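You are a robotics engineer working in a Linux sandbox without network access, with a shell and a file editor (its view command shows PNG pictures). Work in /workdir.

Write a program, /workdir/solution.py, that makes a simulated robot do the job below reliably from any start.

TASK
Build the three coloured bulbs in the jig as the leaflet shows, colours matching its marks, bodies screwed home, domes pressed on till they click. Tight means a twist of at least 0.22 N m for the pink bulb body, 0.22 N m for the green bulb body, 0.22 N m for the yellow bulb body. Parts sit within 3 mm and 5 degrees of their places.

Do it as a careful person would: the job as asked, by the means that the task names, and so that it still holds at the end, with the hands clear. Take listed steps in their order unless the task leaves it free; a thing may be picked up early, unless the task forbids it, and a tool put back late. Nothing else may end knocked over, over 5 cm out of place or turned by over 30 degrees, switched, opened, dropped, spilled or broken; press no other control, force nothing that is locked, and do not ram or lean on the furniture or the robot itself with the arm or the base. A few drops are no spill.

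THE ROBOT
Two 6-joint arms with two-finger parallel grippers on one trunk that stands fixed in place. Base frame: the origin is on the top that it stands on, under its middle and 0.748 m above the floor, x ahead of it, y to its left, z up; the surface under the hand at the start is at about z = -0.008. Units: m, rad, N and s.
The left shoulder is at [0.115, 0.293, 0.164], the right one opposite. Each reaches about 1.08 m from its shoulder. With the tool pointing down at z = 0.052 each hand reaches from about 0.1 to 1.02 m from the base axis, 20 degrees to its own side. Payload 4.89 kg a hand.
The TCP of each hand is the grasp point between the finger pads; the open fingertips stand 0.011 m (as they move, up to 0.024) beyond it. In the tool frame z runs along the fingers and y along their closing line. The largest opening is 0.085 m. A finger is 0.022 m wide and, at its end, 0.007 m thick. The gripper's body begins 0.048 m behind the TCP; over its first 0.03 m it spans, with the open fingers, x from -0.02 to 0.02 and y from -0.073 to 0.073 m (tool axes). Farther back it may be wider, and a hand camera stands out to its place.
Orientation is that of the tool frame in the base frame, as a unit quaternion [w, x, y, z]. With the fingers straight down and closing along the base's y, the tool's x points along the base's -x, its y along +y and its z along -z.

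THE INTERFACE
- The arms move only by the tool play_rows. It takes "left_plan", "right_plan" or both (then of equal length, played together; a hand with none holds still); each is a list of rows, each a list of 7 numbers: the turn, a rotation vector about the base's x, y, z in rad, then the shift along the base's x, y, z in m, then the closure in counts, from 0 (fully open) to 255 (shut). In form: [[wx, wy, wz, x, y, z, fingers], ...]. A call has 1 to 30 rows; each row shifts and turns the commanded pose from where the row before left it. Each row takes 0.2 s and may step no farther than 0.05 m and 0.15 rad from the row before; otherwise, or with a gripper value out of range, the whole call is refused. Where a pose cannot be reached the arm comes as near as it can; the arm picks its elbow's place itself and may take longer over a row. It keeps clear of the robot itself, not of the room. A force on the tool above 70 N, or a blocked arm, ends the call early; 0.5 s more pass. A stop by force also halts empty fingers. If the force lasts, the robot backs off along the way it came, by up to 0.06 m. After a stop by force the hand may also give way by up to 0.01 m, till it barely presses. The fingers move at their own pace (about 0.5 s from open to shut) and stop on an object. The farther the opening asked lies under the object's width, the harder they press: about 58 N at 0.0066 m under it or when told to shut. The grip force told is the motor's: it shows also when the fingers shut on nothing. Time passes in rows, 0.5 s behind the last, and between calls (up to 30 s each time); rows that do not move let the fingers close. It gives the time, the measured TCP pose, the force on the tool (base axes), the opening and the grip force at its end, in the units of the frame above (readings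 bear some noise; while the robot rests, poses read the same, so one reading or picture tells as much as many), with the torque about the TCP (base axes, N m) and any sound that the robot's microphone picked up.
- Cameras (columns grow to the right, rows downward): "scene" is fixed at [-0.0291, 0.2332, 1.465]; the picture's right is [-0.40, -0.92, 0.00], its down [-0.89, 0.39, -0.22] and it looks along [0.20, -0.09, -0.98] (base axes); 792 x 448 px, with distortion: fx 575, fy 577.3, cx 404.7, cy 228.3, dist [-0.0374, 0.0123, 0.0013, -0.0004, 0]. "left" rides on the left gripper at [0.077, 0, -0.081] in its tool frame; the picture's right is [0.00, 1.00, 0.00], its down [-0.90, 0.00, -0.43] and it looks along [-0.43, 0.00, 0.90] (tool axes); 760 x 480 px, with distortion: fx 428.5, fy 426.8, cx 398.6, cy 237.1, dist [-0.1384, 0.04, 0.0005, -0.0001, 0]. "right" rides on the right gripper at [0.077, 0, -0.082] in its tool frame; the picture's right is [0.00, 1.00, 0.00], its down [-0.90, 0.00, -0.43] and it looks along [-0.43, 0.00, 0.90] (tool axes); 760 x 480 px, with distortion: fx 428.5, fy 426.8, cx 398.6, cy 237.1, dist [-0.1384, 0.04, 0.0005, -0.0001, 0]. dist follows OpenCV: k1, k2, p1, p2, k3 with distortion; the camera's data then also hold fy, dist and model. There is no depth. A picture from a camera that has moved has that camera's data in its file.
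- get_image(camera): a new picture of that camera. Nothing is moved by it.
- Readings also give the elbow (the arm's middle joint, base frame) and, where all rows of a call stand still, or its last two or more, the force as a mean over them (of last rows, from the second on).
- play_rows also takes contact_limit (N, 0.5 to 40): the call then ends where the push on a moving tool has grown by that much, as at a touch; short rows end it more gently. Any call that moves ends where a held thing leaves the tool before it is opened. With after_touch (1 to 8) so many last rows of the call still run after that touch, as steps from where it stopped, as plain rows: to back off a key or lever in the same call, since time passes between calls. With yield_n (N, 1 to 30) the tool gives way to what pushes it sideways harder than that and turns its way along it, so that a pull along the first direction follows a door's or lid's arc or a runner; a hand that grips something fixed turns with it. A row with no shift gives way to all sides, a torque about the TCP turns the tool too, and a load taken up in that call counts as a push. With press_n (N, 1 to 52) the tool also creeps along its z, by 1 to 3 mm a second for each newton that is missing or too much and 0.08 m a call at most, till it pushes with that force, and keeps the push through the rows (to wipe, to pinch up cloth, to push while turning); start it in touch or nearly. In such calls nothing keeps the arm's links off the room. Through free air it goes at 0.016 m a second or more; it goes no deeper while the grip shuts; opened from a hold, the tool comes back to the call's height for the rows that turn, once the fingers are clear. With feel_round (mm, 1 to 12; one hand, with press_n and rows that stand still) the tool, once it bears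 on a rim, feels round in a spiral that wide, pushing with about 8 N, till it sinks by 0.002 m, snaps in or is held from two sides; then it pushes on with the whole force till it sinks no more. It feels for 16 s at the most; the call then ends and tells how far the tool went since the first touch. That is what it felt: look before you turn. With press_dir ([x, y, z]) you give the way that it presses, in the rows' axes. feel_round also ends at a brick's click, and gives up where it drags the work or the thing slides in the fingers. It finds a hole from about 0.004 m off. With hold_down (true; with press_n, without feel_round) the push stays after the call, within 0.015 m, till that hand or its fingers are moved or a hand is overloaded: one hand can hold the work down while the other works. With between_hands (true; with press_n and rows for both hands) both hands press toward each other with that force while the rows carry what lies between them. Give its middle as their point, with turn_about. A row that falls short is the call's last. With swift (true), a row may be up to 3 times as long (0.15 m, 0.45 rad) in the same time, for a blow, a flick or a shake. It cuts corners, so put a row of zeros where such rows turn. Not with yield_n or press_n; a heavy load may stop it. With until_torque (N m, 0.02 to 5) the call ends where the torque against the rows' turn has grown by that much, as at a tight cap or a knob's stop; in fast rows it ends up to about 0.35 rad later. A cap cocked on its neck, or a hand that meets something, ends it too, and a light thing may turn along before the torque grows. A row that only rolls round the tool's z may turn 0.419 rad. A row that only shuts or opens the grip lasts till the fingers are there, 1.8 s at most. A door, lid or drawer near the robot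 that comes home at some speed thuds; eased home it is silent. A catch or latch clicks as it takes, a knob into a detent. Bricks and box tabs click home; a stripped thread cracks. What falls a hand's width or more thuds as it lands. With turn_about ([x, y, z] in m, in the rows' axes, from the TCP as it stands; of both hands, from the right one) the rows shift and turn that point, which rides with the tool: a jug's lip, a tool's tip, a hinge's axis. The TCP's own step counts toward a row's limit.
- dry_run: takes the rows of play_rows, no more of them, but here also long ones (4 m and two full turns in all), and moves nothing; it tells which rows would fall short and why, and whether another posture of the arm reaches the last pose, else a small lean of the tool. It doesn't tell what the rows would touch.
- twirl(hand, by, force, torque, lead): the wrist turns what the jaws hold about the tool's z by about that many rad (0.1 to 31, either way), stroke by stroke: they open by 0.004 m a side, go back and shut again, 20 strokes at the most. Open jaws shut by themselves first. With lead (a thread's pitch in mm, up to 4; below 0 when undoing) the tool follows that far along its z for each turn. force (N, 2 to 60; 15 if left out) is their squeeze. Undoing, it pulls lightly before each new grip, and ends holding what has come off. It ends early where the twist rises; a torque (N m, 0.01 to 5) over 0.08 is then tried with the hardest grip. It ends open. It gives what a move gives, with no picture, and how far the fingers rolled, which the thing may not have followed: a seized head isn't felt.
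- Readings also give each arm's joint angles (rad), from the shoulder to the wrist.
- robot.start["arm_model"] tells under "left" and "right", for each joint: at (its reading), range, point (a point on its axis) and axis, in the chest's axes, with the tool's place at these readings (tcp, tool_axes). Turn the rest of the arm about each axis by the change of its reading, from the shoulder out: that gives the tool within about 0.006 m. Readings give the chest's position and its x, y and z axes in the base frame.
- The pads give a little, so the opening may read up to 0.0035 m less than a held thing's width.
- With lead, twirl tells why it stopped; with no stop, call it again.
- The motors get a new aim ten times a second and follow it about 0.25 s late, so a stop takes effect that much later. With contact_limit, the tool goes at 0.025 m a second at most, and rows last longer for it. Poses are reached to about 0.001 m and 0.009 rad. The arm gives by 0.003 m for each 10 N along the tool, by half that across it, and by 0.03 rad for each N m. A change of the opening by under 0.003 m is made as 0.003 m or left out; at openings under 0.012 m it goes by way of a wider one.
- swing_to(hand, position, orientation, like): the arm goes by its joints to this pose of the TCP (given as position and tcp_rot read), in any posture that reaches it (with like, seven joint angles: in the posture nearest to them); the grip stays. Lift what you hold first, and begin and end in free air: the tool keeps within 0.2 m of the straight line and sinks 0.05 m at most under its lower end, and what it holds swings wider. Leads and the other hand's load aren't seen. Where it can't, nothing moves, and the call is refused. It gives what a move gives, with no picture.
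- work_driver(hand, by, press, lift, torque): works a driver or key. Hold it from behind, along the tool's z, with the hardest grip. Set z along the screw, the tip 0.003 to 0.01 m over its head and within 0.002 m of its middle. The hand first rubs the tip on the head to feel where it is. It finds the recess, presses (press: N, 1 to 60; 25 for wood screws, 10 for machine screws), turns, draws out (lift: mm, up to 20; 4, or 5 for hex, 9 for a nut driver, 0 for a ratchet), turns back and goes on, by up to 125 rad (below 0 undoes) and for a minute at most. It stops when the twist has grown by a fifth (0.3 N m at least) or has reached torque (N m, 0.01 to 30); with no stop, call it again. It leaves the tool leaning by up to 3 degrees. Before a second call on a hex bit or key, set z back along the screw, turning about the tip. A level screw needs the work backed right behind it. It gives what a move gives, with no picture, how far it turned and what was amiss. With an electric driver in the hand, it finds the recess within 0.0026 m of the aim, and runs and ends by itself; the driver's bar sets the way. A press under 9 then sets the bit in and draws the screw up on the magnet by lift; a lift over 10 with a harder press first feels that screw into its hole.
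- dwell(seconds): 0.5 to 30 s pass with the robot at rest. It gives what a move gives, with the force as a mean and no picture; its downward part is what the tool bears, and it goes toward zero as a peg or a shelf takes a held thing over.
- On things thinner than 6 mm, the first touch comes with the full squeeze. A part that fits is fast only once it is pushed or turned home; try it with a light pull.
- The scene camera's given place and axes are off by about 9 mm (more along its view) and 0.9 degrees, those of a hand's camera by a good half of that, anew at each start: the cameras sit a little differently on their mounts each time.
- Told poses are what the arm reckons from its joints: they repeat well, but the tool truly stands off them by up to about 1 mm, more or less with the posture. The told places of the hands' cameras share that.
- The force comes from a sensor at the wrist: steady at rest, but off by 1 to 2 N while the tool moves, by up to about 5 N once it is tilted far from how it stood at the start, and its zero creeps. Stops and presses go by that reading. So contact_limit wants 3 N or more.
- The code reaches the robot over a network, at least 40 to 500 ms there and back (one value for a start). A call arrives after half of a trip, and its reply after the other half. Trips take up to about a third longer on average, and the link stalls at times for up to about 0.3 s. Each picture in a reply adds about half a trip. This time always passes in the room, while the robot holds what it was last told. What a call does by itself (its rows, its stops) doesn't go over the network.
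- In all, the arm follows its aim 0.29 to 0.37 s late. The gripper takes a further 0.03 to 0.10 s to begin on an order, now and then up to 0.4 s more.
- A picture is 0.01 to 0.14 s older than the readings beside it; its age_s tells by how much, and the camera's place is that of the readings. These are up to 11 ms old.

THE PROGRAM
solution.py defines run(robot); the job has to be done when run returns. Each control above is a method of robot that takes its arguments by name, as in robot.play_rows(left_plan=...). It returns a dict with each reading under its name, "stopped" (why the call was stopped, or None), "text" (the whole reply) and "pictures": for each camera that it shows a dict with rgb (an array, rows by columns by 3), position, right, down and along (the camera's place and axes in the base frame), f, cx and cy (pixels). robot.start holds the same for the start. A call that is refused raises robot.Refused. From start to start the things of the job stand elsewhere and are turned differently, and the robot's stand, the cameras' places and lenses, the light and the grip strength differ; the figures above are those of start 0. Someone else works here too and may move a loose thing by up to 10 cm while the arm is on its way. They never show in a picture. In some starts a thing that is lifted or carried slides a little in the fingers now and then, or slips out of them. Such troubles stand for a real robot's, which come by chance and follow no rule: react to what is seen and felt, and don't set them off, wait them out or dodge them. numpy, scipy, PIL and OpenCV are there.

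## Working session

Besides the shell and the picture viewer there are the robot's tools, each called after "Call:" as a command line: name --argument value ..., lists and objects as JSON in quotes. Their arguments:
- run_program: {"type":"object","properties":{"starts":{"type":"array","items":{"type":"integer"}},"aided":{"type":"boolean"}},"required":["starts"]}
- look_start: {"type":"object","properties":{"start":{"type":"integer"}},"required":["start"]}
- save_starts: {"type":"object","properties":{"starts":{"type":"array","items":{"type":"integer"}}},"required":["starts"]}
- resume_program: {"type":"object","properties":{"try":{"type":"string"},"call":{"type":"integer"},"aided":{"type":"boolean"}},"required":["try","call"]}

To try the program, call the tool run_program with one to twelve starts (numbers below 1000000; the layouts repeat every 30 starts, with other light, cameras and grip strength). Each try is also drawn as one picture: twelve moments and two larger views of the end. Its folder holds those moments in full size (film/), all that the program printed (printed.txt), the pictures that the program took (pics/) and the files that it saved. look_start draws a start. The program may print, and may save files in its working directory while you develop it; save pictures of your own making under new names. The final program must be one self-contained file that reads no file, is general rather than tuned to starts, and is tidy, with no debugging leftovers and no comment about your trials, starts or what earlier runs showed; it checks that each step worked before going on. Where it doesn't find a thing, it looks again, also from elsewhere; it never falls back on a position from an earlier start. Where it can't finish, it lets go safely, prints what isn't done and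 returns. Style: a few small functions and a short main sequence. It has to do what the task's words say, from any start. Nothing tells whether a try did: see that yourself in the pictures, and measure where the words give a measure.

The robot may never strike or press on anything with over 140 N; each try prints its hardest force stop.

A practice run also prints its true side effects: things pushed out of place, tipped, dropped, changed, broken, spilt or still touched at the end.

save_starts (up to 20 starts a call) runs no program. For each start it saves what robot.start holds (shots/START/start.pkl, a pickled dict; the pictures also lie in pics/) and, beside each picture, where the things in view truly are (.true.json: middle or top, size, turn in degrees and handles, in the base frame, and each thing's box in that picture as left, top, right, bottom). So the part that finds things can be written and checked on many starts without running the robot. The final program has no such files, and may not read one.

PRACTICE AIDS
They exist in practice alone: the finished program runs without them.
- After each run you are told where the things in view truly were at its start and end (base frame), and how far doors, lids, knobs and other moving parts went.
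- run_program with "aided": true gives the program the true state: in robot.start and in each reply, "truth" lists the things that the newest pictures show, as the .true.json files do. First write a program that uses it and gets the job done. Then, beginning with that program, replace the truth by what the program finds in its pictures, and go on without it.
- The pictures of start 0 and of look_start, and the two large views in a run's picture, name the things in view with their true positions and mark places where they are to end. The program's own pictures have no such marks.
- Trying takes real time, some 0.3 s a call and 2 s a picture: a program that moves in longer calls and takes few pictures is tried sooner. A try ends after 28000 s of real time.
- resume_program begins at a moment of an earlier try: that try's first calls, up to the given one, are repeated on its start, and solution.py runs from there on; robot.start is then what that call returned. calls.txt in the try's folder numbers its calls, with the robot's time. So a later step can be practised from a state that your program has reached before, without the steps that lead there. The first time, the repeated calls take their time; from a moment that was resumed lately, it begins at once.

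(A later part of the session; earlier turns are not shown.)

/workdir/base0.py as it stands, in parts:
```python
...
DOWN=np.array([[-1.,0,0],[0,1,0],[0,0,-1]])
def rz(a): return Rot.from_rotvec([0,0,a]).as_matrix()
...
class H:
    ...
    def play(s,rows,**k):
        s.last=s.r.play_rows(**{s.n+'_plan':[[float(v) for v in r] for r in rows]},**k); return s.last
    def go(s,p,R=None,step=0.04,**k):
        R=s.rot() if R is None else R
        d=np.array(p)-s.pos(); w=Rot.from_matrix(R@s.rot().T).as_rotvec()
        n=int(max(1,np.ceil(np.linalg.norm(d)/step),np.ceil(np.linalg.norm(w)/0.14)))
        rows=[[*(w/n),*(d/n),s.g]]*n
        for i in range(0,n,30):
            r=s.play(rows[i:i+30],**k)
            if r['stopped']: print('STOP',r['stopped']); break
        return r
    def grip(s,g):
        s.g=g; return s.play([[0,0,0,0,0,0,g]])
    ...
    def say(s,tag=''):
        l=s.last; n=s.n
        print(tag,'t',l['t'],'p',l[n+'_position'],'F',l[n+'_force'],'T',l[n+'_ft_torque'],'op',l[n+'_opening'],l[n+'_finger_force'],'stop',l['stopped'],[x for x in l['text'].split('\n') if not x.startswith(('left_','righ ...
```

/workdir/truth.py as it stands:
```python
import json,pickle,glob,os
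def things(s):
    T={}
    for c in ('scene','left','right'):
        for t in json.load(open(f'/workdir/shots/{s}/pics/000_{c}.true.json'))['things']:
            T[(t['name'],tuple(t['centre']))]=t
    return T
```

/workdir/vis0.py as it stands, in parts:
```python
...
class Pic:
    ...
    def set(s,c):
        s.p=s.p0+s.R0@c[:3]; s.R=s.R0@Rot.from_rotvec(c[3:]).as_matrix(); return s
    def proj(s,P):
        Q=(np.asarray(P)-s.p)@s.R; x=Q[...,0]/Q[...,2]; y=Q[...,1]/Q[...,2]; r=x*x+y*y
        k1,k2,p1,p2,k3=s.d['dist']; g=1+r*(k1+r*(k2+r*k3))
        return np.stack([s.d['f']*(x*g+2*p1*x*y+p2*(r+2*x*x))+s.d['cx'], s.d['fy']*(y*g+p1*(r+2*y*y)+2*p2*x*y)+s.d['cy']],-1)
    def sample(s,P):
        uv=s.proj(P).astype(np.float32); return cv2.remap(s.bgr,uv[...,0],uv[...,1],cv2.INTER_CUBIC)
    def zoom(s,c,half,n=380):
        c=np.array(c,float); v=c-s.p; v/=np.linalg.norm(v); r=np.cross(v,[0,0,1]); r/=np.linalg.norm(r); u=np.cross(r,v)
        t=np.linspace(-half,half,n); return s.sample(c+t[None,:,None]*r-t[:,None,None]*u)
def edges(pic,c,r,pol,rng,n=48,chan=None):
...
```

```bash
cd /workdir && cat >> vis0.py <<'E'
import pickle
def P0(n,run='005_start0'):
    c=pickle.load(open('/workdir/tmp/cal0.pkl','rb')); return Pic(f'/workdir/runs/{run}/pics/{n}.png').set(c[n.split('_')[1]])
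def overlay(p,foot,prof,half,n=500,axis=(0,0,1)):
    foot=np.array(foot,float); prof=np.array(prof)/1000; ax=np.array(axis,float); c=foot+ax*prof[:,1].max()/2
    im=p.zoom(c,half,n); im=(255*(im/255.)**0.7).astype(np.uint8)
    v=c-p.p; D=np.linalg.norm(v); v/=D; r=np.cross(v,[0,0,1]); r/=np.linalg.norm(r); u=np.cross(r,v)
    a=np.linspace(0,2*np.pi,36,endpoint=False); e1=np.cross(v,ax); e1/=np.linalg.norm(e1); e2=np.cross(ax,e1)
    cols=[(0,0,255),(0,255,0),(255,255,0),(255,0,255)]
    for i,(rr,h) in enumerate(prof):
        Q=foot+h*ax+rr*(np.cos(a)[:,None]*e1+np.sin(a)[:,None]*e2)-p.p; Q=Q*(D/(Q@v))[:,None]
        for x,y in zip((Q@r/half+1)/2*(n-1),(1-Q@u/half)/2*(n-1)): cv2.circle(im,(int(x*16),int(y*16)),16,cols[i%4],-1,cv2.LINE_AA,4)
    return im
def side(p,foot,half,n=500):
    foot=np.array(foot,float); v=foot-p.p; r=np.cross(v,[0,0,1]); r/=np.linalg.norm(r)
    t=np.linspace(-half,half,n); im=p.sample(foot+t[None,:,None]*r+(half-.005-t[:,None,None])*np.array([0,0,1.]))
    im=(255*(im/255.)**0.7).astype(np.uint8)
    for a in range(-50,80,5):
        for b in range(0,80,5):
            cv2.circle(im,(int((a/1000/half+1)/2*(n-1)),int((2*half-.005-b/1000)/2/half*(n-1))),2 if a%10==0 and b%10==0 else 1,(0,0,255) if a==0 or b==0 else (0,255,0),-1)
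    return im
def ortho(p,c,z,hx,hy,res=.0004,yaw=0):
    a=np.arange(-hx,hx,res); b=np.arange(-hy,hy,res); e=np.array([np.cos(yaw),np.sin(yaw),0]); f=np.cross([0,0,1],e)
    return p.sample(np.array([c[0],c[1],z])-a[:,None,None]*e-b[None,:,None]*f)
E
python3 - <<'E'
from vis0 import *
np.set_printoptions(precision=4,suppress=True,linewidth=150)
# triangulate marks
pics=[P0(f'{n:03d}_right') for n in (4,7,9,11,14,16,21,23,26,28)]
def ray(p,uv):
    K=np.array([[p.d['f'],0,p.d['cx']],[0,p.d['fy'],p.d['cy']],[0,0,1]]); x=cv2.undistortPoints(np.array(uv,float).reshape(-1,1,2),K,np.array(p.d['dist'],float))[:,0]
    return np.c_[x,np.ones(len(x))]@p.R.T
Z=-.0076
# sockets: flange outer circle vs wood (chan R-B), top rings
x=np.array([.313,.130,.300,.040,.287,-.049, .008,.027, .036,.0175,.0125])
p=pics[0]
for uv in ((760-58/.42,480-100/.42),(760-119/.42,480-110/.42),(760-192/.42,480-122/.42)):
    d=ray(p,uv)[0]; print(p.p+d*(0.03-p.p[2])/d[2])
ims=[side(P0('058_left'),[.4921,.2389,Z],.04),side(P0('055_left'),[.333,.45,Z],.04),side(P0('039_right'),[.414,-.158,Z],.04)]
o=[ortho(pics[i],[.33,.03],Z+.012,.1,.1875,.0005) for i in (2,6)]
cv2.imwrite('tmp/a.png',np.vstack([np.hstack(ims),np.hstack(o)[:,:1500]]))
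E
```

```text
[0.2985 0.1338 0.03  ]
[0.2835 0.045  0.03  ]
[ 0.2665 -0.0504  0.03  ]
```

View /workdir/tmp/a.png

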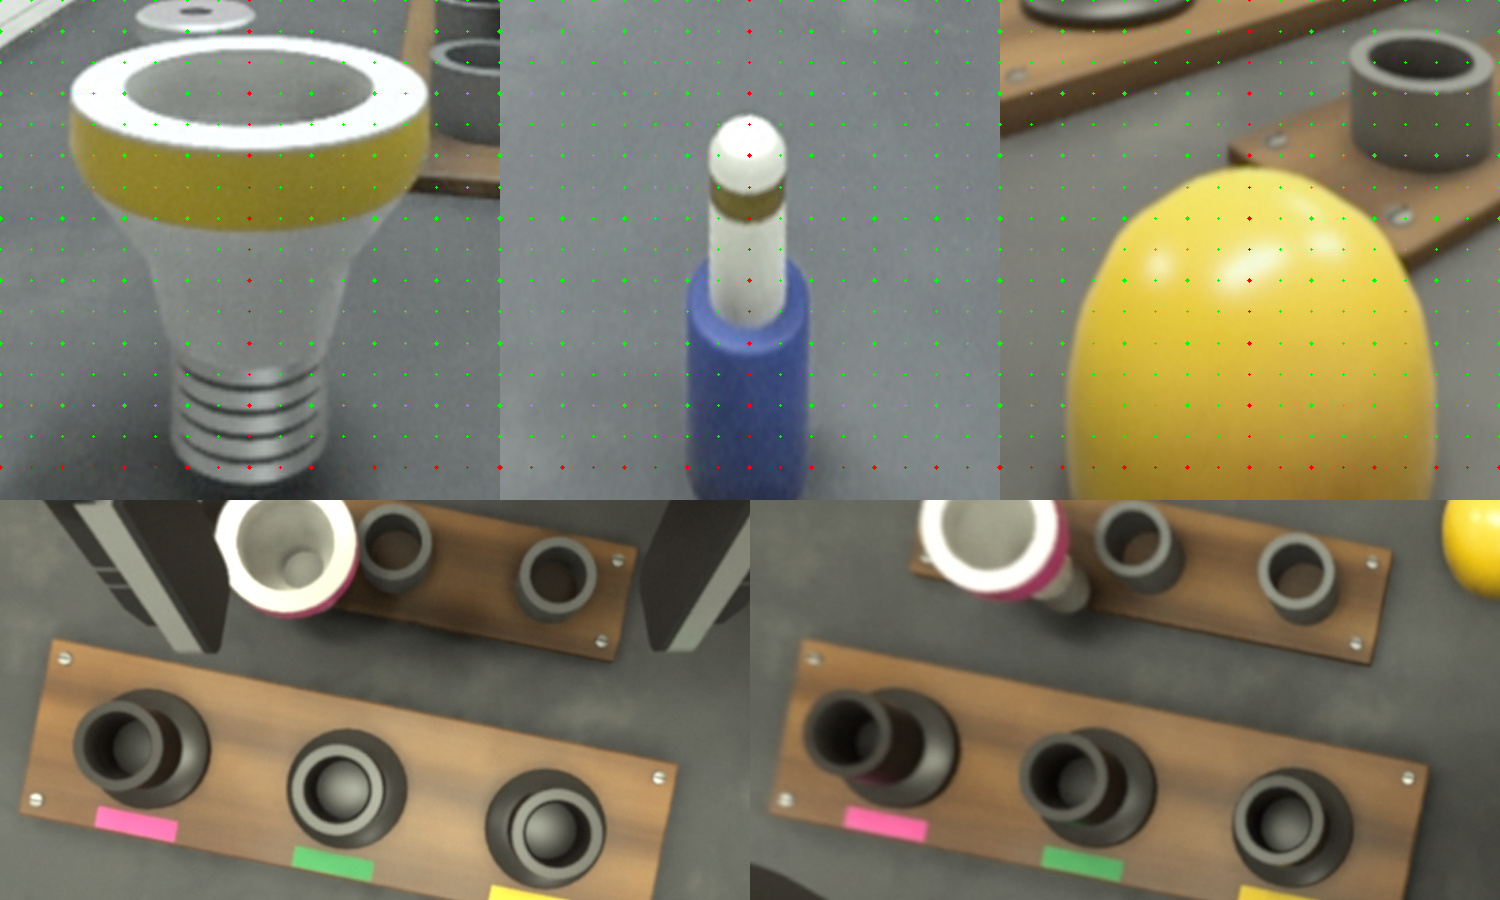

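```bash
cd /workdir && cat > jig0.py <<'E'
from vis0 import *
np.set_printoptions(precision=4,suppress=True,linewidth=150)
pics=[P0(f'{n:03d}_right') for n in (4,7,9,11,14,16,18,21,23,26,28)]
Z=-.0076
def pt(u,v): return [.43-(v-500)*.0005,.03+.1875-u*.0005]
x=np.r_[pt(152,748),pt(348,788),pt(545,828),Z+.013,.0295, Z+.042,.020,.0145]
for rng in (6,4,2):
    obs=[]
    for p in pics:
        f=p.bgr/255.; ch=(f[...,2]-f[...,0])*3; g=f.mean(2)*3
        for j in range(3):
            c=np.r_[x[2*j:2*j+2],x[6]]; uv=p.proj(c)
            if uv[1]>280 and abs(uv[0]-398)>90: continue
            d,u,n=edges(p,c,x[7],1,rng,chan=ch); v=(p.p-c)[:2]; v/=np.linalg.norm(v); k=d[:,:2]@v>-.3
            obs.append((p,j,6,7,d[k],u[k],n[k]))
            c=np.r_[x[2*j:2*j+2],x[8]]
            d,u,n=edges(p,c,x[9],-1,rng,chan=g); k=d[:,:2]@v>.3; obs.append((p,j,8,9,d[k],u[k],n[k]))
            d,u,n=edges(p,c,x[10],1,rng,chan=g); obs.append((p,j,8,10,d,u,n))
    res=lambda x:np.concatenate([((p.proj(np.r_[x[2*j:2*j+2],x[a]]+x[b]*d)-u)*n).sum(1) for p,j,a,b,d,u,n in obs])
    x=least_squares(res,x,loss='soft_l1',f_scale=.4,x_scale=1e-3).x
print(x[:6],(x[6]-Z)*1e3,x[7]*1e3,(x[8]-Z)*1e3,x[9:]*1e3,np.median(abs(res(x))))
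S=x[:6].reshape(3,2); c=S.mean(0); e=(S[0]-S[2]); print('pitch',np.linalg.norm(e)/2); yaw=np.arctan2(-e[0],e[1]); print(c,yaw)
for p in (pics[0],pics[2],pics[4],pics[10]):
    o=ortho(p,c,Z+.012,.06,.18,.0001,yaw).astype(float); b,g,r=o[...,0],o[...,1],o[...,2]
    s=[]
    for ch,cy in ((b,800),(g-r,1800),(g-b,2800)):
        w=ch[880:1025,cy-280:cy+280]; m=(w>(np.percentile(w,70)+np.percentile(w,15))/2).astype(np.uint8)
        n,l,st,ce=cv2.connectedComponentsWithStats(m); i=1+st[1:,4].argmax(); yy,xx=np.nonzero(l==i)
        s.append([round(v,2) for v in (60-(880+yy.mean())/10,180-(cy-280+xx.mean())/10,yy.std()*12**.5/10,xx.std()*12**.5/10)])
    print(np.array(s).tolist())
body=[(10.5,0),(12.5,3),(12.5,17),(16.5,34),(28,50),(28,62),(20,62)]
drv=[(9,0),(10,1),(10,25),(9,26),(6,26),(6,44),(6,48),(6,51),(4,53)]
dome=[(28.5,0),(28.5,12),(26.5,22),(21,33),(12,40),(0,42)]
sink=[(19,0),(23,5),(23,13.5),(21.5,15),(6.3,15)]
disc=[(20,0),(20,2),(10,2),(10,12),(6.3,12)]
sock=[(29.5,0),(29.5,3),(20,8),(20,30),(14.5,30)]
A=[overlay(P0('058_left'),[.4921,.2389,Z],body,.04,380),overlay(P0('055_left'),[.333,.45,Z],drv,.03,380),overlay(P0('039_right'),[.414,-.158,Z],dome,.035,380),overlay(P0('055_left'),[.372,.377,Z],sink,.027,380)]
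B=[overlay(P0('039_right'),[.3068,-.2191,Z],disc,.024,380),overlay(P0('058_left'),[*S[0],Z+.012],sock,.035,380),overlay(P0('068_left'),[.4921,.2389,Z],[(10.5,20),(20,62)],.032,380),overlay(P0('061_left'),[.51,-.0025,Z],sink,.03,380)]
cv2.imwrite('tmp/a.png',np.vstack([np.hstack(A),np.hstack(B)]))
E
python3 jig0.py
```

```text
[ 0.3054  0.1418  0.2857  0.0437  0.266  -0.0543] 13.01735597256979 29.87996042278794 43.013740535761585 [20.1132 15.2244] 0.23024320321010824
pitch 0.10000401114470536
[0.2857 0.0437] -0.19830498808276448
[[-37.67, 100.46, 9.57, 40.73], [-37.77, 0.07, 9.37, 40.13], [-37.74, -100.03, 9.42, 40.38]]
[[-37.68, 100.34, 9.56, 40.71], [-37.71, 0.01, 9.47, 40.13], [-37.66, -100.22, 9.58, 40.48]]
[[-37.74, 101.02, 9.43, 41.12], [-37.78, 0.47, 9.34, 40.29], [-37.84, -99.79, 9.24, 40.5]]
[[-37.8, 100.22, 9.31, 40.88], [-37.93, 0.09, 9.05, 39.99], [-37.92, -100.03, 9.08, 40.47]]
```

View /workdir/tmp/a.png

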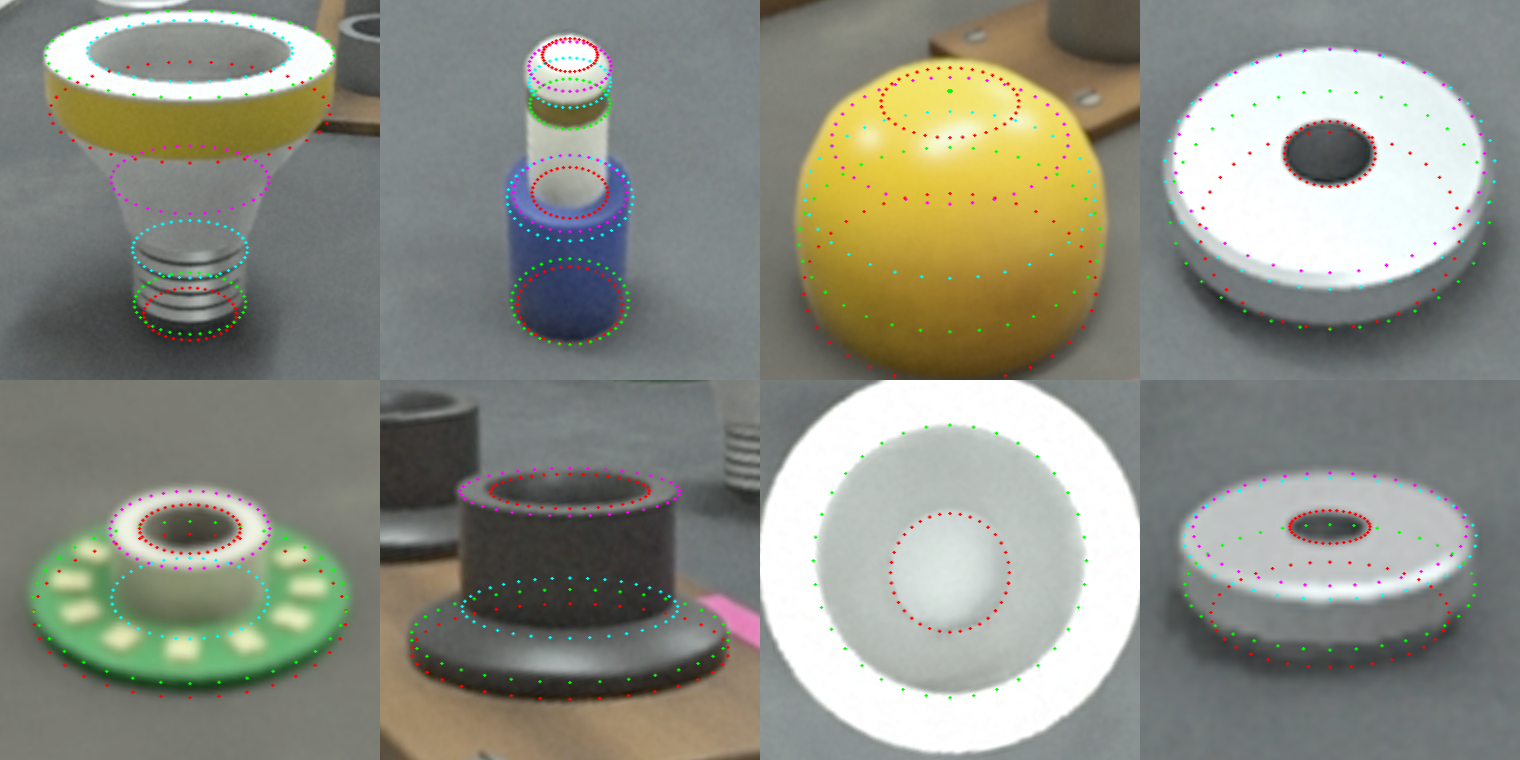

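```bash
cd /workdir
sed -i "s/if not x.startswith(('left_','right_','chest','t:'))/if not x.startswith(('left_','right_','chest','t:','truth')) and 'joints allow' not in x/" base0.py
cat >> base0.py <<'E'
Z=-.0076
SOCK={'pink':np.array([.3054,.1418]),'green':np.array([.2857,.0437]),'yellow':np.array([.266,-.0543])}
def cnt(w): return float(np.clip(255*(1-w/0.085),0,255))
def tr(h,name,near=None):
    for t in h.last.get('truth',[]):
        if name in t['name'] and (near is None or np.linalg.norm(np.array(t['centre'][:2])-near)<.04): print('   TRUE',t['name'],t['centre'],t['yaw'],t['tilt'],t['foot_top_z'])
E
cp base0.py solution.py; cat >> solution.py <<'E'
def run(robot):
    L=H(robot,'left'); R=H(robot,'right')
    R.go([0.4,-0.62,0.3],DOWN)
    for g in (40,80,120,160,200,230,255,0):
        R.grip(g); print(g,R.last['right_opening'],R.last['right_finger_force'],R.last['t'])
    L.go([.4921,.2389,.15],DOWN); L.say('above')
    L.go([.4921,.2389,Z+.062],DOWN,step=.02); L.say('down')
    L.grip(255); L.say('grip'); tr(L,'yellow bulb body')
    L.go([.4921,.2389,.17],DOWN); robot.get_image(camera='left')
    s=SOCK['yellow']
    L.go([*s,.17],DOWN); robot.get_image(camera='left')
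    L.go([*s,Z+.043+.062+.005],DOWN); robot.get_image(camera='left'); L.say('over'); tr(L,'yellow bulb body')
    L.go([*s,Z+.043+.062-.03],DOWN,step=.003,contact_limit=5); L.say('touch'); tr(L,'yellow bulb body')
    robot.get_image(camera='left')
    for i in range(3):
        L.play([[0,0,0.3,0,0,0,255]]*3,press_n=5); L.say('back'); tr(L,'yellow bulb body')
    for i in range(6):
        L.play([[0,0,-0.3,0,0,0,255]]*3,press_n=8,until_torque=.15); L.say('turn'); tr(L,'yellow bulb body')
        if L.last['stopped']: break
    print('done')
E
```

```text
(no output)
```

Call:
run_program --starts '[0]' --aided true

```text
start 0: the program ran to its end; ended at 43 s after 29 calls; force stops 0; side effects: lb body yellow is still touched; picture: runs/007_start0/film.png
truly, at the start (base frame, m): bulb driver middle [0.189, 0.095, 0.019], turned -157.0 degrees; heat sink middle [0.372, 0.377, 0.0], turned 58.0 degrees; pink light disc middle [0.19, -0.172, -0.002], turned 16.0 degrees; bulb driver middle [0.333, 0.45, 0.019], turned 172.0 degrees; heat sink middle [0.51, -0.003, 0.0], turned -33.0 degrees; green light disc middle [0.307, -0.219, -0.002], turned 131.0 degrees; bulb driver middle [0.093, 0.117, 0.019], turned 167.0 degrees; yellow light disc middle [0.199, -0.325, -0.002], turned 7.0 degrees; pink bulb body middle [0.386, 0.06, 0.029], turned -84.0 degrees; pink bulb dome middle [0.49, -0.204, 0.013], turned 168.0 degrees; green bulb body middle [0.158, 0.029, 0.023], turned 157.0 degrees; green bulb dome middle [0.035, -0.179, 0.013], turned 176.0 degrees; yellow bulb body middle [0.492, 0.239, 0.023], turned -120.0 degrees; yellow bulb dome middle [0.414, -0.158, 0.013], turned -77.0 degrees; leaflet middle [0.661, -0.085, 0.125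], turned -102.0 degrees
truly, at the end (base frame, m): bulb driver middle [0.189, 0.095, 0.019], turned -157.0 degrees; heat sink middle [0.372, 0.377, 0.0], turned 58.0 degrees; pink light disc middle [0.19, -0.172, -0.002], turned 16.0 degrees; bulb driver middle [0.333, 0.45, 0.019], turned 172.0 degrees; heat sink middle [0.51, -0.003, 0.0], turned -33.0 degrees; green light disc middle [0.307, -0.219, -0.002], turned 131.0 degrees; bulb driver middle [0.093, 0.117, 0.019], turned 167.0 degrees; yellow light disc middle [0.199, -0.325, -0.002], turned 7.0 degrees; pink bulb dome middle [0.49, -0.204, 0.013], turned 168.0 degrees; green bulb body middle [0.158, 0.029, 0.023], turned 157.0 degrees; green bulb dome middle [0.035, -0.179, 0.013], turned 176.0 degrees; yellow bulb body middle [0.266, -0.054, 0.048], turned -64.0 degrees; yellow bulb dome middle [0.414, -0.158, 0.013], turned -77.0 degrees; flex spool middle [0.595, -0.6, 0.022], turned 121.0 degrees; leaflet middle [0.661, -0.085, 0.125], turned -102.0 degrees
]
   TRUE yellow bulb body [0.266, -0.054, 0.071] -119.0 0 [0.04, 0.102]
STOP stopped in row 9 (left hand): the force on the tool changed by as much as was asked; the commanded pose now lies on the row's line, as far along as the tool got
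touch t 28.2 p [0.2662, -0.0545, 0.0821] F [0.8, -1.3, 0.4] T [0.06, 0.11, 0.02] op 0.0552 58.2 stop stopped in row 9 (left hand): the force on the tool changed by as much as was asked; the commanded pose now lies on the row's line, as far along as the tool got ["stopped in row 9 (left hand): the force on the tool changed by as much as was asked; the commanded pose now lies on the row's line, as far along as the tool got"]
   TRUE yellow bulb body [0.266, -0.054, 0.051] -119.0 0 [0.02, 0.082]
back t 30.4 p [0.2663, -0.0543, 0.0802] F [0.1, 1.0, 3.5] T [0.02, 0.02, -0.92] op 0.0556 51.3 stop None []
   TRUE yellow bulb body [0.266, -0.054, 0.051] -116.0 0 [0.02, 0.082]
back t 32.5 p [0.2665, -0.0548, 0.0792] F [-0.7, -2.8, 2.8] T [0.1, 0.07, -1.56] op 0.0532 57.3 stop None []
   TRUE yellow bulb body [0.266, -0.054, 0.051] -116.0 0 [0.02, 0.082]
back t 34.3 p [0.2664, -0.0544, 0.078] F [0.2, -0.6, 3.8] T [0.08, 0.01, -0.94] op 0.0552 52.1 stop None ['left hand out of reach, approached as far as the arm can: row 2 (row 2: joint 6 at its end (1 is at the shoulder); short by 0.0 m and 0.244 rad)']
   TRUE yellow bulb body [0.266, -0.054, 0.051] -116.0 0 [0.02, 0.082]
turn t 35.7 p [0.2665, -0.0544, 0.0775] F [-0.6, -0.6, 4.8] T [0.2, 0.09, 0.01] op 0.0552 52.8 stop None []
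   TRUE yellow bulb body [0.266, -0.054, 0.05] -166.0 0 [0.019, 0.081]
turn t 37.0 p [0.2664, -0.0545, 0.0769] F [-0.8, 0.5, 5.2] T [0.07, 0.09, 0.01] op 0.0552 52.3 stop None []
   TRUE yellow bulb body [0.266, -0.054, 0.05] 142.0 0 [0.019, 0.081]
turn t 38.4 p [0.2664, -0.0546, 0.0764] F [-1.2, -0.1, 5.7] T [0.12, 0.04, 0.04] op 0.0552 52.8 stop None []
   TRUE yellow bulb body [0.266, -0.054, 0.049] 91.0 0 [0.018, 0.08]
turn t 39.8 p [0.2662, -0.0544, 0.0761] F [-2.6, -2.4, 7.0] T [0.1, 0.12, 0.05] op 0.0552 52.0 stop None []
   TRUE yellow bulb body [0.266, -0.054, 0.049] 39.0 0 [0.018, 0.08]
turn t 41.1 p [0.2661, -0.0544, 0.0756] F [-3.1, -2.9, 8.3] T [0.12, -0.02, 0.02] op 0.0552 52.3 stop None []
   TRUE yellow bulb body [0.266, -0.054, 0.048] -12.0 0 [0.017, 0.079]
turn t 42.5 p [0.2662, -0.0543, 0.0751] F [-2.4, -2.2, 5.0] T [-0.01, 0.02, 0.02] op 0.0552 52.4 stop None []
   TRUE yellow bulb body [0.266, -0.054, 0.048] -64.0 0 [0.017, 0.079]
done
```

```bash
cd /workdir && cut -c1-420 runs/$(ls runs | tail -1)/printed.txt
```

```text
40 0.0724 0.1 5.3
80 0.0584 0.0 6.5
120 0.0452 0.0 7.7
160 0.0312 0.0 8.8
200 0.0184 0.1 10.0
230 0.0088 0.1 11.2
255 0.0 46.6 12.3
0 0.0852 0.0 13.9
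above t 16.3 p [0.4917, 0.2389, 0.1504] F [0.4, 0.2, 0.4] T [-0.03, 0.05, 0.01] op 0.0852 0.1 stop None []
down t 18.0 p [0.4922, 0.2387, 0.054] F [0.4, -0.4, -0.6] T [0.06, 0.07, 0.0] op 0.0852 0.1 stop None []
grip t 20.1 p [0.4923, 0.2387, 0.0544] F [0.4, 0.0, -0.2] T [0.0, 0.06, 0.01] op 0.0552 58.1 stop None []
   TRUE yellow bulb body [0.492, 0.239, 0.023] -119.0 0 [-0.008, 0.054]
over t 25.7 p [0.2666, -0.0543, 0.1025] F [0.3, -0.6, 0.3] T [0.08, 0.04, -0.03] op 0.0552 57.8 stop None []
   TRUE yellow bulb body [0.266, -0.054, 0.071] -119.0 0 [0.04, 0.102]
STOP stopped in row 9 (left hand): the force on the tool changed by as much as was asked; the commanded pose now lies on the row's line, as far along as the tool got
touch t 28.2 p [0.2662, -0.0545, 0.0821] F [0.8, -1.3, 0.4] T [0.06, 0.11, 0.02] op 0.0552 58.2 stop stopped in row 9 (left hand): the force on the tool changed by as much as was asked; the commanded pose now lies on the row's line, as far along as the tool got ["stopped in row 9 (left hand): the force on the tool changed by as much as was asked; the commanded pose now lies on the row's line, as far along as the tool
   TRUE yellow bulb body [0.266, -0.054, 0.051] -119.0 0 [0.02, 0.082]
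back t 30.4 p [0.2663, -0.0543, 0.0802] F [0.1, 1.0, 3.5] T [0.02, 0.02, -0.92] op 0.0556 51.3 stop None []
   TRUE yellow bulb body [0.266, -0.054, 0.051] -116.0 0 [0.02, 0.082]
back t 32.5 p [0.2665, -0.0548, 0.0792] F [-0.7, -2.8, 2.8] T [0.1, 0.07, -1.56] op 0.0532 57.3 stop None []
   TRUE yellow bulb body [0.266, -0.054, 0.051] -116.0 0 [0.02, 0.082]
back t 34.3 p [0.2664, -0.0544, 0.078] F [0.2, -0.6, 3.8] T [0.08, 0.01, -0.94] op 0.0552 52.1 stop None ['left hand out of reach, approached as far as the arm can: row 2 (row 2: joint 6 at its end (1 is at the shoulder); short by 0.0 m and 0.244 rad)']
   TRUE yellow bulb body [0.266, -0.054, 0.051] -116.0 0 [0.02, 0.082]
turn t 35.7 p [0.2665, -0.0544, 0.0775] F [-0.6, -0.6, 4.8] T [0.2, 0.09, 0.01] op 0.0552 52.8 stop None []
   TRUE yellow bulb body [0.266, -0.054, 0.05] -166.0 0 [0.019, 0.081]
turn t 37.0 p [0.2664, -0.0545, 0.0769] F [-0.8, 0.5, 5.2] T [0.07, 0.09, 0.01] op 0.0552 52.3 stop None []
   TRUE yellow bulb body [0.266, -0.054, 0.05] 142.0 0 [0.019, 0.081]
turn t 38.4 p [0.2664, -0.0546, 0.0764] F [-1.2, -0.1, 5.7] T [0.12, 0.04, 0.04] op 0.0552 52.8 stop None []
   TRUE yellow bulb body [0.266, -0.054, 0.049] 91.0 0 [0.018, 0.08]
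turn t 39.8 p [0.2662, -0.0544, 0.0761] F [-2.6, -2.4, 7.0] T [0.1, 0.12, 0.05] op 0.0552 52.0 stop None []
   TRUE yellow bulb body [0.266, -0.054, 0.049] 39.0 0 [0.018, 0.08]
turn t 41.1 p [0.2661, -0.0544, 0.0756] F [-3.1, -2.9, 8.3] T [0.12, -0.02, 0.02] op 0.0552 52.3 stop None []
   TRUE yellow bulb body [0.266, -0.054, 0.048] -12.0 0 [0.017, 0.079]
turn t 42.5 p [0.2662, -0.0543, 0.0751] F [-2.4, -2.2, 5.0] T [-0.01, 0.02, 0.02] op 0.0552 52.4 stop None []
   TRUE yellow bulb body [0.266, -0.054, 0.048] -64.0 0 [0.017, 0.079]
done
```

```bash
cd /workdir && tail -2 runs/007_start0/calls.txt; sed -i "s/,'stop',l\['stopped'\],\[x for/,[x[:230] for/; s/print('STOP',r\['stopped'\]); break/break/" base0.py; cp base0.py solution.py; cat >> solution.py <<'E'
def run(robot):
    L=H(robot,'left'); R=H(robot,'right')
    s=SOCK['yellow']
    for k in range(3):
        L.grip(50); L.say('open')
        L.play([[0,0,0.4,0,0,0,50]]*12); L.say('rolled')
        L.grip(255); L.say('grip')
        for i in range(4):
            L.play([[0,0,-0.2,0,0,-0.0036*.2/6.28,255]]*6,until_torque=.12); L.say('turn'); tr(L,'yellow bulb body')
            if L.last['stopped']: break
        if L.last['stopped']: break
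    for i in range(14):
        L.play([[0,0,-0.02,0,0,0,255]]+[[0,0,0,0,0,0,255]]*3); L.say('tight'); tr(L,'yellow bulb body')
        if L.last['left_ft_torque'][2]>0.9: break
    L.grip(50); L.say('open'); tr(L,'yellow bulb body')
    print('done'+' '*3000)
E
```

```text
28 41.1 s play_rows
29 42.5 s play_rows
```

Call:
resume_program --try "007_start0" --call 33 --aided true

```text
refused: call: 1 to 29 in that try
```

```bash
cd /workdir && cut -c1-320 runs/$(ls runs | tail -1)/printed.txt
```

```text
40 0.0724 0.1 5.3
80 0.0584 0.0 6.5
120 0.0452 0.0 7.7
160 0.0312 0.0 8.8
200 0.0184 0.1 10.0
230 0.0088 0.1 11.2
255 0.0 46.6 12.3
0 0.0852 0.0 13.9
above t 16.3 p [0.4917, 0.2389, 0.1504] F [0.4, 0.2, 0.4] T [-0.03, 0.05, 0.01] op 0.0852 0.1 stop None []
down t 18.0 p [0.4922, 0.2387, 0.054] F [0.4, -0.4, -0.6] T [0.06, 0.07, 0.0] op 0.0852 0.1 stop None []
grip t 20.1 p [0.4923, 0.2387, 0.0544] F [0.4, 0.0, -0.2] T [0.0, 0.06, 0.01] op 0.0552 58.1 stop None []
   TRUE yellow bulb body [0.492, 0.239, 0.023] -119.0 0 [-0.008, 0.054]
over t 25.7 p [0.2666, -0.0543, 0.1025] F [0.3, -0.6, 0.3] T [0.08, 0.04, -0.03] op 0.0552 57.8 stop None []
   TRUE yellow bulb body [0.266, -0.054, 0.071] -119.0 0 [0.04, 0.102]
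STOP stopped in row 9 (left hand): the force on the tool changed by as much as was asked; the commanded pose now lies on the row's line, as far along as the tool got
touch t 28.2 p [0.2662, -0.0545, 0.0821] F [0.8, -1.3, 0.4] T [0.06, 0.11, 0.02] op 0.0552 58.2 stop stopped in row 9 (left hand): the force on the tool changed by as much as was asked; the commanded pose now lies on the row's line, as far along as the tool got ["stopped in row 9 (left hand): the force on the tool chan
   TRUE yellow bulb body [0.266, -0.054, 0.051] -119.0 0 [0.02, 0.082]
back t 30.4 p [0.2663, -0.0543, 0.0802] F [0.1, 1.0, 3.5] T [0.02, 0.02, -0.92] op 0.0556 51.3 stop None []
   TRUE yellow bulb body [0.266, -0.054, 0.051] -116.0 0 [0.02, 0.082]
back t 32.5 p [0.2665, -0.0548, 0.0792] F [-0.7, -2.8, 2.8] T [0.1, 0.07, -1.56] op 0.0532 57.3 stop None []
   TRUE yellow bulb body [0.266, -0.054, 0.051] -116.0 0 [0.02, 0.082]
back t 34.3 p [0.2664, -0.0544, 0.078] F [0.2, -0.6, 3.8] T [0.08, 0.01, -0.94] op 0.0552 52.1 stop None ['left hand out of reach, approached as far as the arm can: row 2 (row 2: joint 6 at its end (1 is at the shoulder); short by 0.0 m and 0.244 rad)']
   TRUE yellow bulb body [0.266, -0.054, 0.051] -116.0 0 [0.02, 0.082]
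turn t 35.7 p [0.2665, -0.0544, 0.0775] F [-0.6, -0.6, 4.8] T [0.2, 0.09, 0.01] op 0.0552 52.8 stop None []
   TRUE yellow bulb body [0.266, -0.054, 0.05] -166.0 0 [0.019, 0.081]
turn t 37.0 p [0.2664, -0.0545, 0.0769] F [-0.8, 0.5, 5.2] T [0.07, 0.09, 0.01] op 0.0552 52.3 stop None []
   TRUE yellow bulb body [0.266, -0.054, 0.05] 142.0 0 [0.019, 0.081]
turn t 38.4 p [0.2664, -0.0546, 0.0764] F [-1.2, -0.1, 5.7] T [0.12, 0.04, 0.04] op 0.0552 52.8 stop None []
   TRUE yellow bulb body [0.266, -0.054, 0.049] 91.0 0 [0.018, 0.08]
turn t 39.8 p [0.2662, -0.0544, 0.0761] F [-2.6, -2.4, 7.0] T [0.1, 0.12, 0.05] op 0.0552 52.0 stop None []
   TRUE yellow bulb body [0.266, -0.054, 0.049] 39.0 0 [0.018, 0.08]
turn t 41.1 p [0.2661, -0.0544, 0.0756] F [-3.1, -2.9, 8.3] T [0.12, -0.02, 0.02] op 0.0552 52.3 stop None []
   TRUE yellow bulb body [0.266, -0.054, 0.048] -12.0 0 [0.017, 0.079]
turn t 42.5 p [0.2662, -0.0543, 0.0751] F [-2.4, -2.2, 5.0] T [-0.01, 0.02, 0.02] op 0.0552 52.4 stop None []
   TRUE yellow bulb body [0.266, -0.054, 0.048] -64.0 0 [0.017, 0.079]
done
```

Call:
resume_program --try "007_start0" --call 29 --aided true

```text
start 0: the program ran to its end; ended at 78 s after 21 calls; force stops 0; side effects: none; picture: runs/008_start0/film.png
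truly, at the start (base frame, m): bulb driver middle [0.189, 0.095, 0.019], turned -157.0 degrees; heat sink middle [0.372, 0.377, 0.0], turned 58.0 degrees; pink light disc middle [0.19, -0.172, -0.002], turned 16.0 degrees; bulb driver middle [0.333, 0.45, 0.019], turned 172.0 degrees; heat sink middle [0.51, -0.003, 0.0], turned -33.0 degrees; green light disc middle [0.307, -0.219, -0.002], turned 131.0 degrees; bulb driver middle [0.093, 0.117, 0.019], turned 167.0 degrees; yellow light disc middle [0.199, -0.325, -0.002], turned 7.0 degrees; pink bulb body middle [0.386, 0.06, 0.029], turned -84.0 degrees; pink bulb dome middle [0.49, -0.204, 0.013], turned 168.0 degrees; green bulb body middle [0.158, 0.029, 0.023], turned 157.0 degrees; green bulb dome middle [0.035, -0.179, 0.013], turned 176.0 degrees; yellow bulb body middle [0.492, 0.239, 0.023], turned -120.0 degrees; yellow bulb dome middle [0.414, -0.158, 0.013], turned -77.0 degrees; leaflet middle [0.661, -0.085, 0.125], turned -102.0 degrees
truly, at the end (base frame, m): bulb driver middle [0.189, 0.095, 0.019], turned -157.0 degrees; heat sink middle [0.372, 0.377, 0.0], turned 58.0 degrees; pink light disc middle [0.19, -0.172, -0.002], turned 16.0 degrees; bulb driver middle [0.333, 0.45, 0.019], turned 172.0 degrees; heat sink middle [0.51, -0.003, 0.0], turned -33.0 degrees; green light disc middle [0.307, -0.219, -0.002], turned 131.0 degrees; bulb driver middle [0.093, 0.117, 0.019], turned 167.0 degrees; yellow light disc middle [0.199, -0.325, -0.002], turned 7.0 degrees; pink bulb dome middle [0.49, -0.204, 0.013], turned 168.0 degrees; green bulb body middle [0.158, 0.029, 0.023], turned 157.0 degrees; green bulb dome middle [0.035, -0.179, 0.013], turned 176.0 degrees; yellow bulb body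 middle [0.266, -0.054, 0.045], turned 61.0 degrees; yellow bulb dome middle [0.414, -0.158, 0.013], turned -77.0 degrees; flex spool middle [0.595, -0.6, 0.022], turned 121.0 degrees; leaflet middle [0.661, -0.085, 0.125], turned -102.0 degrees
```

```bash
cd /workdir && cut -c1-320 runs/$(ls runs | tail -1)/printed.txt | sed 's/ *$//'
```

```text
open t 44.1 p [0.2662, -0.0544, 0.075] F [0.0, 0.1, -0.5] T [-0.03, 0.02, 0.01] op 0.068 0.0 []
rolled t 47.2 p [0.2664, -0.0541, 0.0727] F [0.6, -0.2, 0.2] T [-0.01, 0.09, 0.01] op 0.068 0.1 []
grip t 49.1 p [0.2663, -0.0541, 0.0731] F [0.2, -0.3, 0.5] T [0.04, 0.02, 0.0] op 0.0548 57.7 []
turn t 51.1 p [0.2666, -0.0543, 0.0724] F [-0.1, -0.6, -0.3] T [0.05, -0.05, 0.03] op 0.0548 57.5 []
   TRUE yellow bulb body [0.266, -0.054, 0.047] -133.0 0 [0.016, 0.078]
turn t 53.1 p [0.2663, -0.0546, 0.0715] F [-0.1, -0.9, -0.1] T [0.07, -0.01, 0.04] op 0.0548 57.5 []
   TRUE yellow bulb body [0.266, -0.054, 0.046] 159.0 0 [0.015, 0.077]
turn t 55.1 p [0.2664, -0.0547, 0.0708] F [-2.0, -5.0, 0.0] T [0.16, -0.01, 0.03] op 0.0548 57.4 []
   TRUE yellow bulb body [0.266, -0.054, 0.046] 90.0 0 [0.014, 0.077]
turn t 56.4 p [0.2667, -0.054, 0.0706] F [3.7, 1.9, -0.1] T [0.03, 0.18, -0.17] op 0.0544 54.6 ['stopped in row 4 (left hand): the torque grew by the amount asked; the commanded pose is now the measured one']
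   TRUE yellow bulb body [0.266, -0.054, 0.045] 68.0 0 [0.014, 0.076]
tight t 58.0 p [0.2668, -0.054, 0.0706] F [1.8, 3.2, 0.4] T [-0.03, 0.1, 0.18] op 0.0544 54.6 []
   TRUE yellow bulb body [0.266, -0.054, 0.045] 68.0 0 [0.014, 0.076]
tight t 59.6 p [0.2668, -0.054, 0.0706] F [3.3, 2.3, -0.5] T [-0.05, -0.02, 0.18] op 0.0544 54.3 []
   TRUE yellow bulb body [0.266, -0.054, 0.045] 67.0 0 [0.014, 0.076]
tight t 61.1 p [0.2669, -0.0539, 0.0706] F [4.6, 2.5, -0.1] T [-0.08, 0.18, 0.2] op 0.0544 55.0 []
   TRUE yellow bulb body [0.266, -0.054, 0.045] 65.0 0 [0.014, 0.076]
tight t 62.7 p [0.2669, -0.0539, 0.0706] F [4.3, 1.8, -0.9] T [0.08, 0.11, 0.21] op 0.0544 55.3 []
   TRUE yellow bulb body [0.266, -0.054, 0.045] 64.0 0 [0.014, 0.076]
tight t 64.3 p [0.267, -0.0539, 0.0706] F [3.7, 2.3, -0.1] T [-0.05, -0.02, 0.21] op 0.0544 55.1 []
   TRUE yellow bulb body [0.266, -0.054, 0.045] 63.0 0 [0.014, 0.076]
tight t 65.8 p [0.2671, -0.0539, 0.0706] F [4.4, 1.7, -0.4] T [0.02, 0.1, 0.21] op 0.0544 56.1 []
   TRUE yellow bulb body [0.266, -0.054, 0.045] 61.0 0 [0.014, 0.076]
tight t 67.4 p [0.2671, -0.0539, 0.0706] F [3.4, 2.3, 0.3] T [-0.13, -0.16, 0.46] op 0.0544 56.0 []
   TRUE yellow bulb body [0.266, -0.054, 0.045] 61.0 0 [0.014, 0.076]
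tight t 69.0 p [0.2668, -0.0541, 0.0706] F [2.7, 1.9, -0.7] T [-0.1, -0.1, 0.46] op 0.0544 54.8 []
   TRUE yellow bulb body [0.266, -0.054, 0.045] 61.0 0 [0.014, 0.076]
tight t 70.5 p [0.2662, -0.0545, 0.0706] F [2.5, 1.4, 0.1] T [-0.02, 0.04, 0.36] op 0.054 53.2 []
   TRUE yellow bulb body [0.266, -0.054, 0.045] 61.0 0 [0.014, 0.076]
tight t 72.1 p [0.2661, -0.0545, 0.0705] F [-0.8, 0.2, 0.4] T [-0.03, -0.04, 0.39] op 0.0536 51.7 []
   TRUE yellow bulb body [0.266, -0.054, 0.045] 61.0 0 [0.014, 0.076]
tight t 73.7 p [0.2662, -0.0545, 0.0706] F [0.3, -0.2, 0.8] T [0.04, 0.06, 0.34] op 0.0536 49.0 []
   TRUE yellow bulb body [0.266, -0.054, 0.045] 61.0 0 [0.014, 0.076]
tight t 75.2 p [0.2661, -0.0545, 0.0706] F [-0.2, -0.4, 0.7] T [0.02, 0.1, 0.66] op 0.0532 48.9 []
   TRUE yellow bulb body [0.266, -0.054, 0.045] 61.0 0 [0.014, 0.076]
tight t 76.8 p [0.2663, -0.0544, 0.0706] F [0.6, -0.7, 0.1] T [0.11, 0.04, 0.94] op 0.0532 48.5 []
   TRUE yellow bulb body [0.266, -0.054, 0.045] 61.0 0 [0.014, 0.076]
open t 78.0 p [0.2663, -0.0544, 0.0706] F [1.0, -0.3, -0.3] T [0.04, 0.14, 0.0] op 0.0688 0.0 []
   TRUE yellow bulb body [0.266, -0.054, 0.045] 61.0 0 [0.014, 0.076]
done
```

```bash
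cd /workdir
tail -1 runs/008_start0/calls.txt; cp base0.py solution.py; cat >> solution.py <<'E'
def put(robot,h,name,xy,gh,foot,opn,rel,g=255,Rm=DOWN,press=None):
    s=SOCK['yellow']
    h.g=opn
    h.go([*xy,.16],Rm); h.go([*xy,Z+gh+.04],Rm); robot.get_image(camera=h.n)
    h.go([*xy,Z+gh],Rm,step=.015); h.say('down')
    h.grip(g); h.say('grip'); tr(h,name,xy)
    h.go([*xy,Z+gh+.03],Rm); robot.get_image(camera=h.n)
    h.go([*xy,Z+gh+.14],Rm); h.go([*s,Z+gh+.14],Rm); robot.get_image(camera=h.n)
    h.go([*s,Z+gh+foot+.035],Rm); robot.get_image(camera=h.n); h.say('over'); tr(h,name,s)
    h.go([*s,Z+gh+foot-.02],Rm,step=.003,contact_limit=5); h.say('touch'); tr(h,name,s)
    if press:
        for n in press:
            h.play([[0,0,0,0,0,0,g]]*5,press_n=n); h.say('press'); tr(h,name,s)
            if 'click' in h.last['text']: break
    h.grip(rel); h.say('rel')
    h.go([*s,.19],Rm); robot.get_image(camera=h.n); h.say('up'); tr(h,name,s)
def run(robot):
    L=H(robot,'left'); R=H(robot,'right'); L.g=50
    s=SOCK['yellow']
    L.go([*s,.16]); L.go([*s,.16],DOWN); robot.get_image(camera='left')
    put(robot,L,'driver',np.array([.333,.45]),.060,.052,100,170)
    put(robot,L,'sink',np.array([.372,.377]),.028,.079,30,70)
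    L.go([.4,.6,.25])
    R.go([.36,-.19,.2],rz(2.4)@DOWN); R.go([.307,-.219,.2],DOWN)
    put(robot,R,'disc',np.array([.3068,-.2191]),.0275,.094,100,140)
    put(robot,R,'dome',np.array([.414,-.158]),.023,.084,0,20,press=(10,15,20,25,30,35,40,45,52))
    print('done'+' '*3000)
E
```

```text
50 78.0 s play_rows
```

Call:
resume_program --try "008_start0" --call 50 --aided true

```text
start 0: the program ran to its end; ended at 192 s after 79 calls; force stops 0; side effects: none; picture: runs/009_start0/film.png
truly, at the start (base frame, m): bulb driver middle [0.189, 0.095, 0.019], turned -157.0 degrees; heat sink middle [0.372, 0.377, 0.0], turned 58.0 degrees; pink light disc middle [0.19, -0.172, -0.002], turned 16.0 degrees; bulb driver middle [0.333, 0.45, 0.019], turned 172.0 degrees; heat sink middle [0.51, -0.003, 0.0], turned -33.0 degrees; green light disc middle [0.307, -0.219, -0.002], turned 131.0 degrees; bulb driver middle [0.093, 0.117, 0.019], turned 167.0 degrees; yellow light disc middle [0.199, -0.325, -0.002], turned 7.0 degrees; pink bulb body middle [0.386, 0.06, 0.029], turned -84.0 degrees; pink bulb dome middle [0.49, -0.204, 0.013], turned 168.0 degrees; green bulb body middle [0.158, 0.029, 0.023], turned 157.0 degrees; green bulb dome middle [0.035, -0.179, 0.013], turned 176.0 degrees; yellow bulb body middle [0.492, 0.239, 0.023], turned -120.0 degrees; yellow bulb dome middle [0.414, -0.158, 0.013], turned -77.0 degrees; leaflet middle [0.661, -0.085, 0.125], turned -102.0 degrees
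truly, at the end (base frame, m): bulb driver middle [0.189, 0.095, 0.019], turned -157.0 degrees; heat sink middle [0.266, -0.054, 0.078], turned 59.0 degrees; pink light disc middle [0.19, -0.172, -0.002], turned 16.0 degrees; bulb driver middle [0.266, -0.054, 0.067], turned 172.0 degrees; heat sink middle [0.51, -0.003, 0.0], turned -33.0 degrees; green light disc middle [0.266, -0.054, 0.091], turned 131.0 degrees; bulb driver middle [0.093, 0.117, 0.019], turned 167.0 degrees; yellow light disc middle [0.199, -0.325, -0.002], turned 7.0 degrees; pink bulb body middle [0.386, 0.06, 0.029], turned -84.0 degrees; pink bulb dome middle [0.49, -0.204, 0.013], turned 168.0 degrees; green bulb body middle [0.158, 0.029, 0.023], turned 157.0 degrees; green bulb dome middle [0.035, -0.179, 0.013], turned 176.0 degrees; yellow bulb body middle [0.266, -0.054, 0.045], turned 61.0 degrees; yellow bulb dome middle [0.266, -0.054, 0.097], turned -76.0 degrees; leaflet middle [0.661, -0.085, 0.125], turned -102.0 degrees
```

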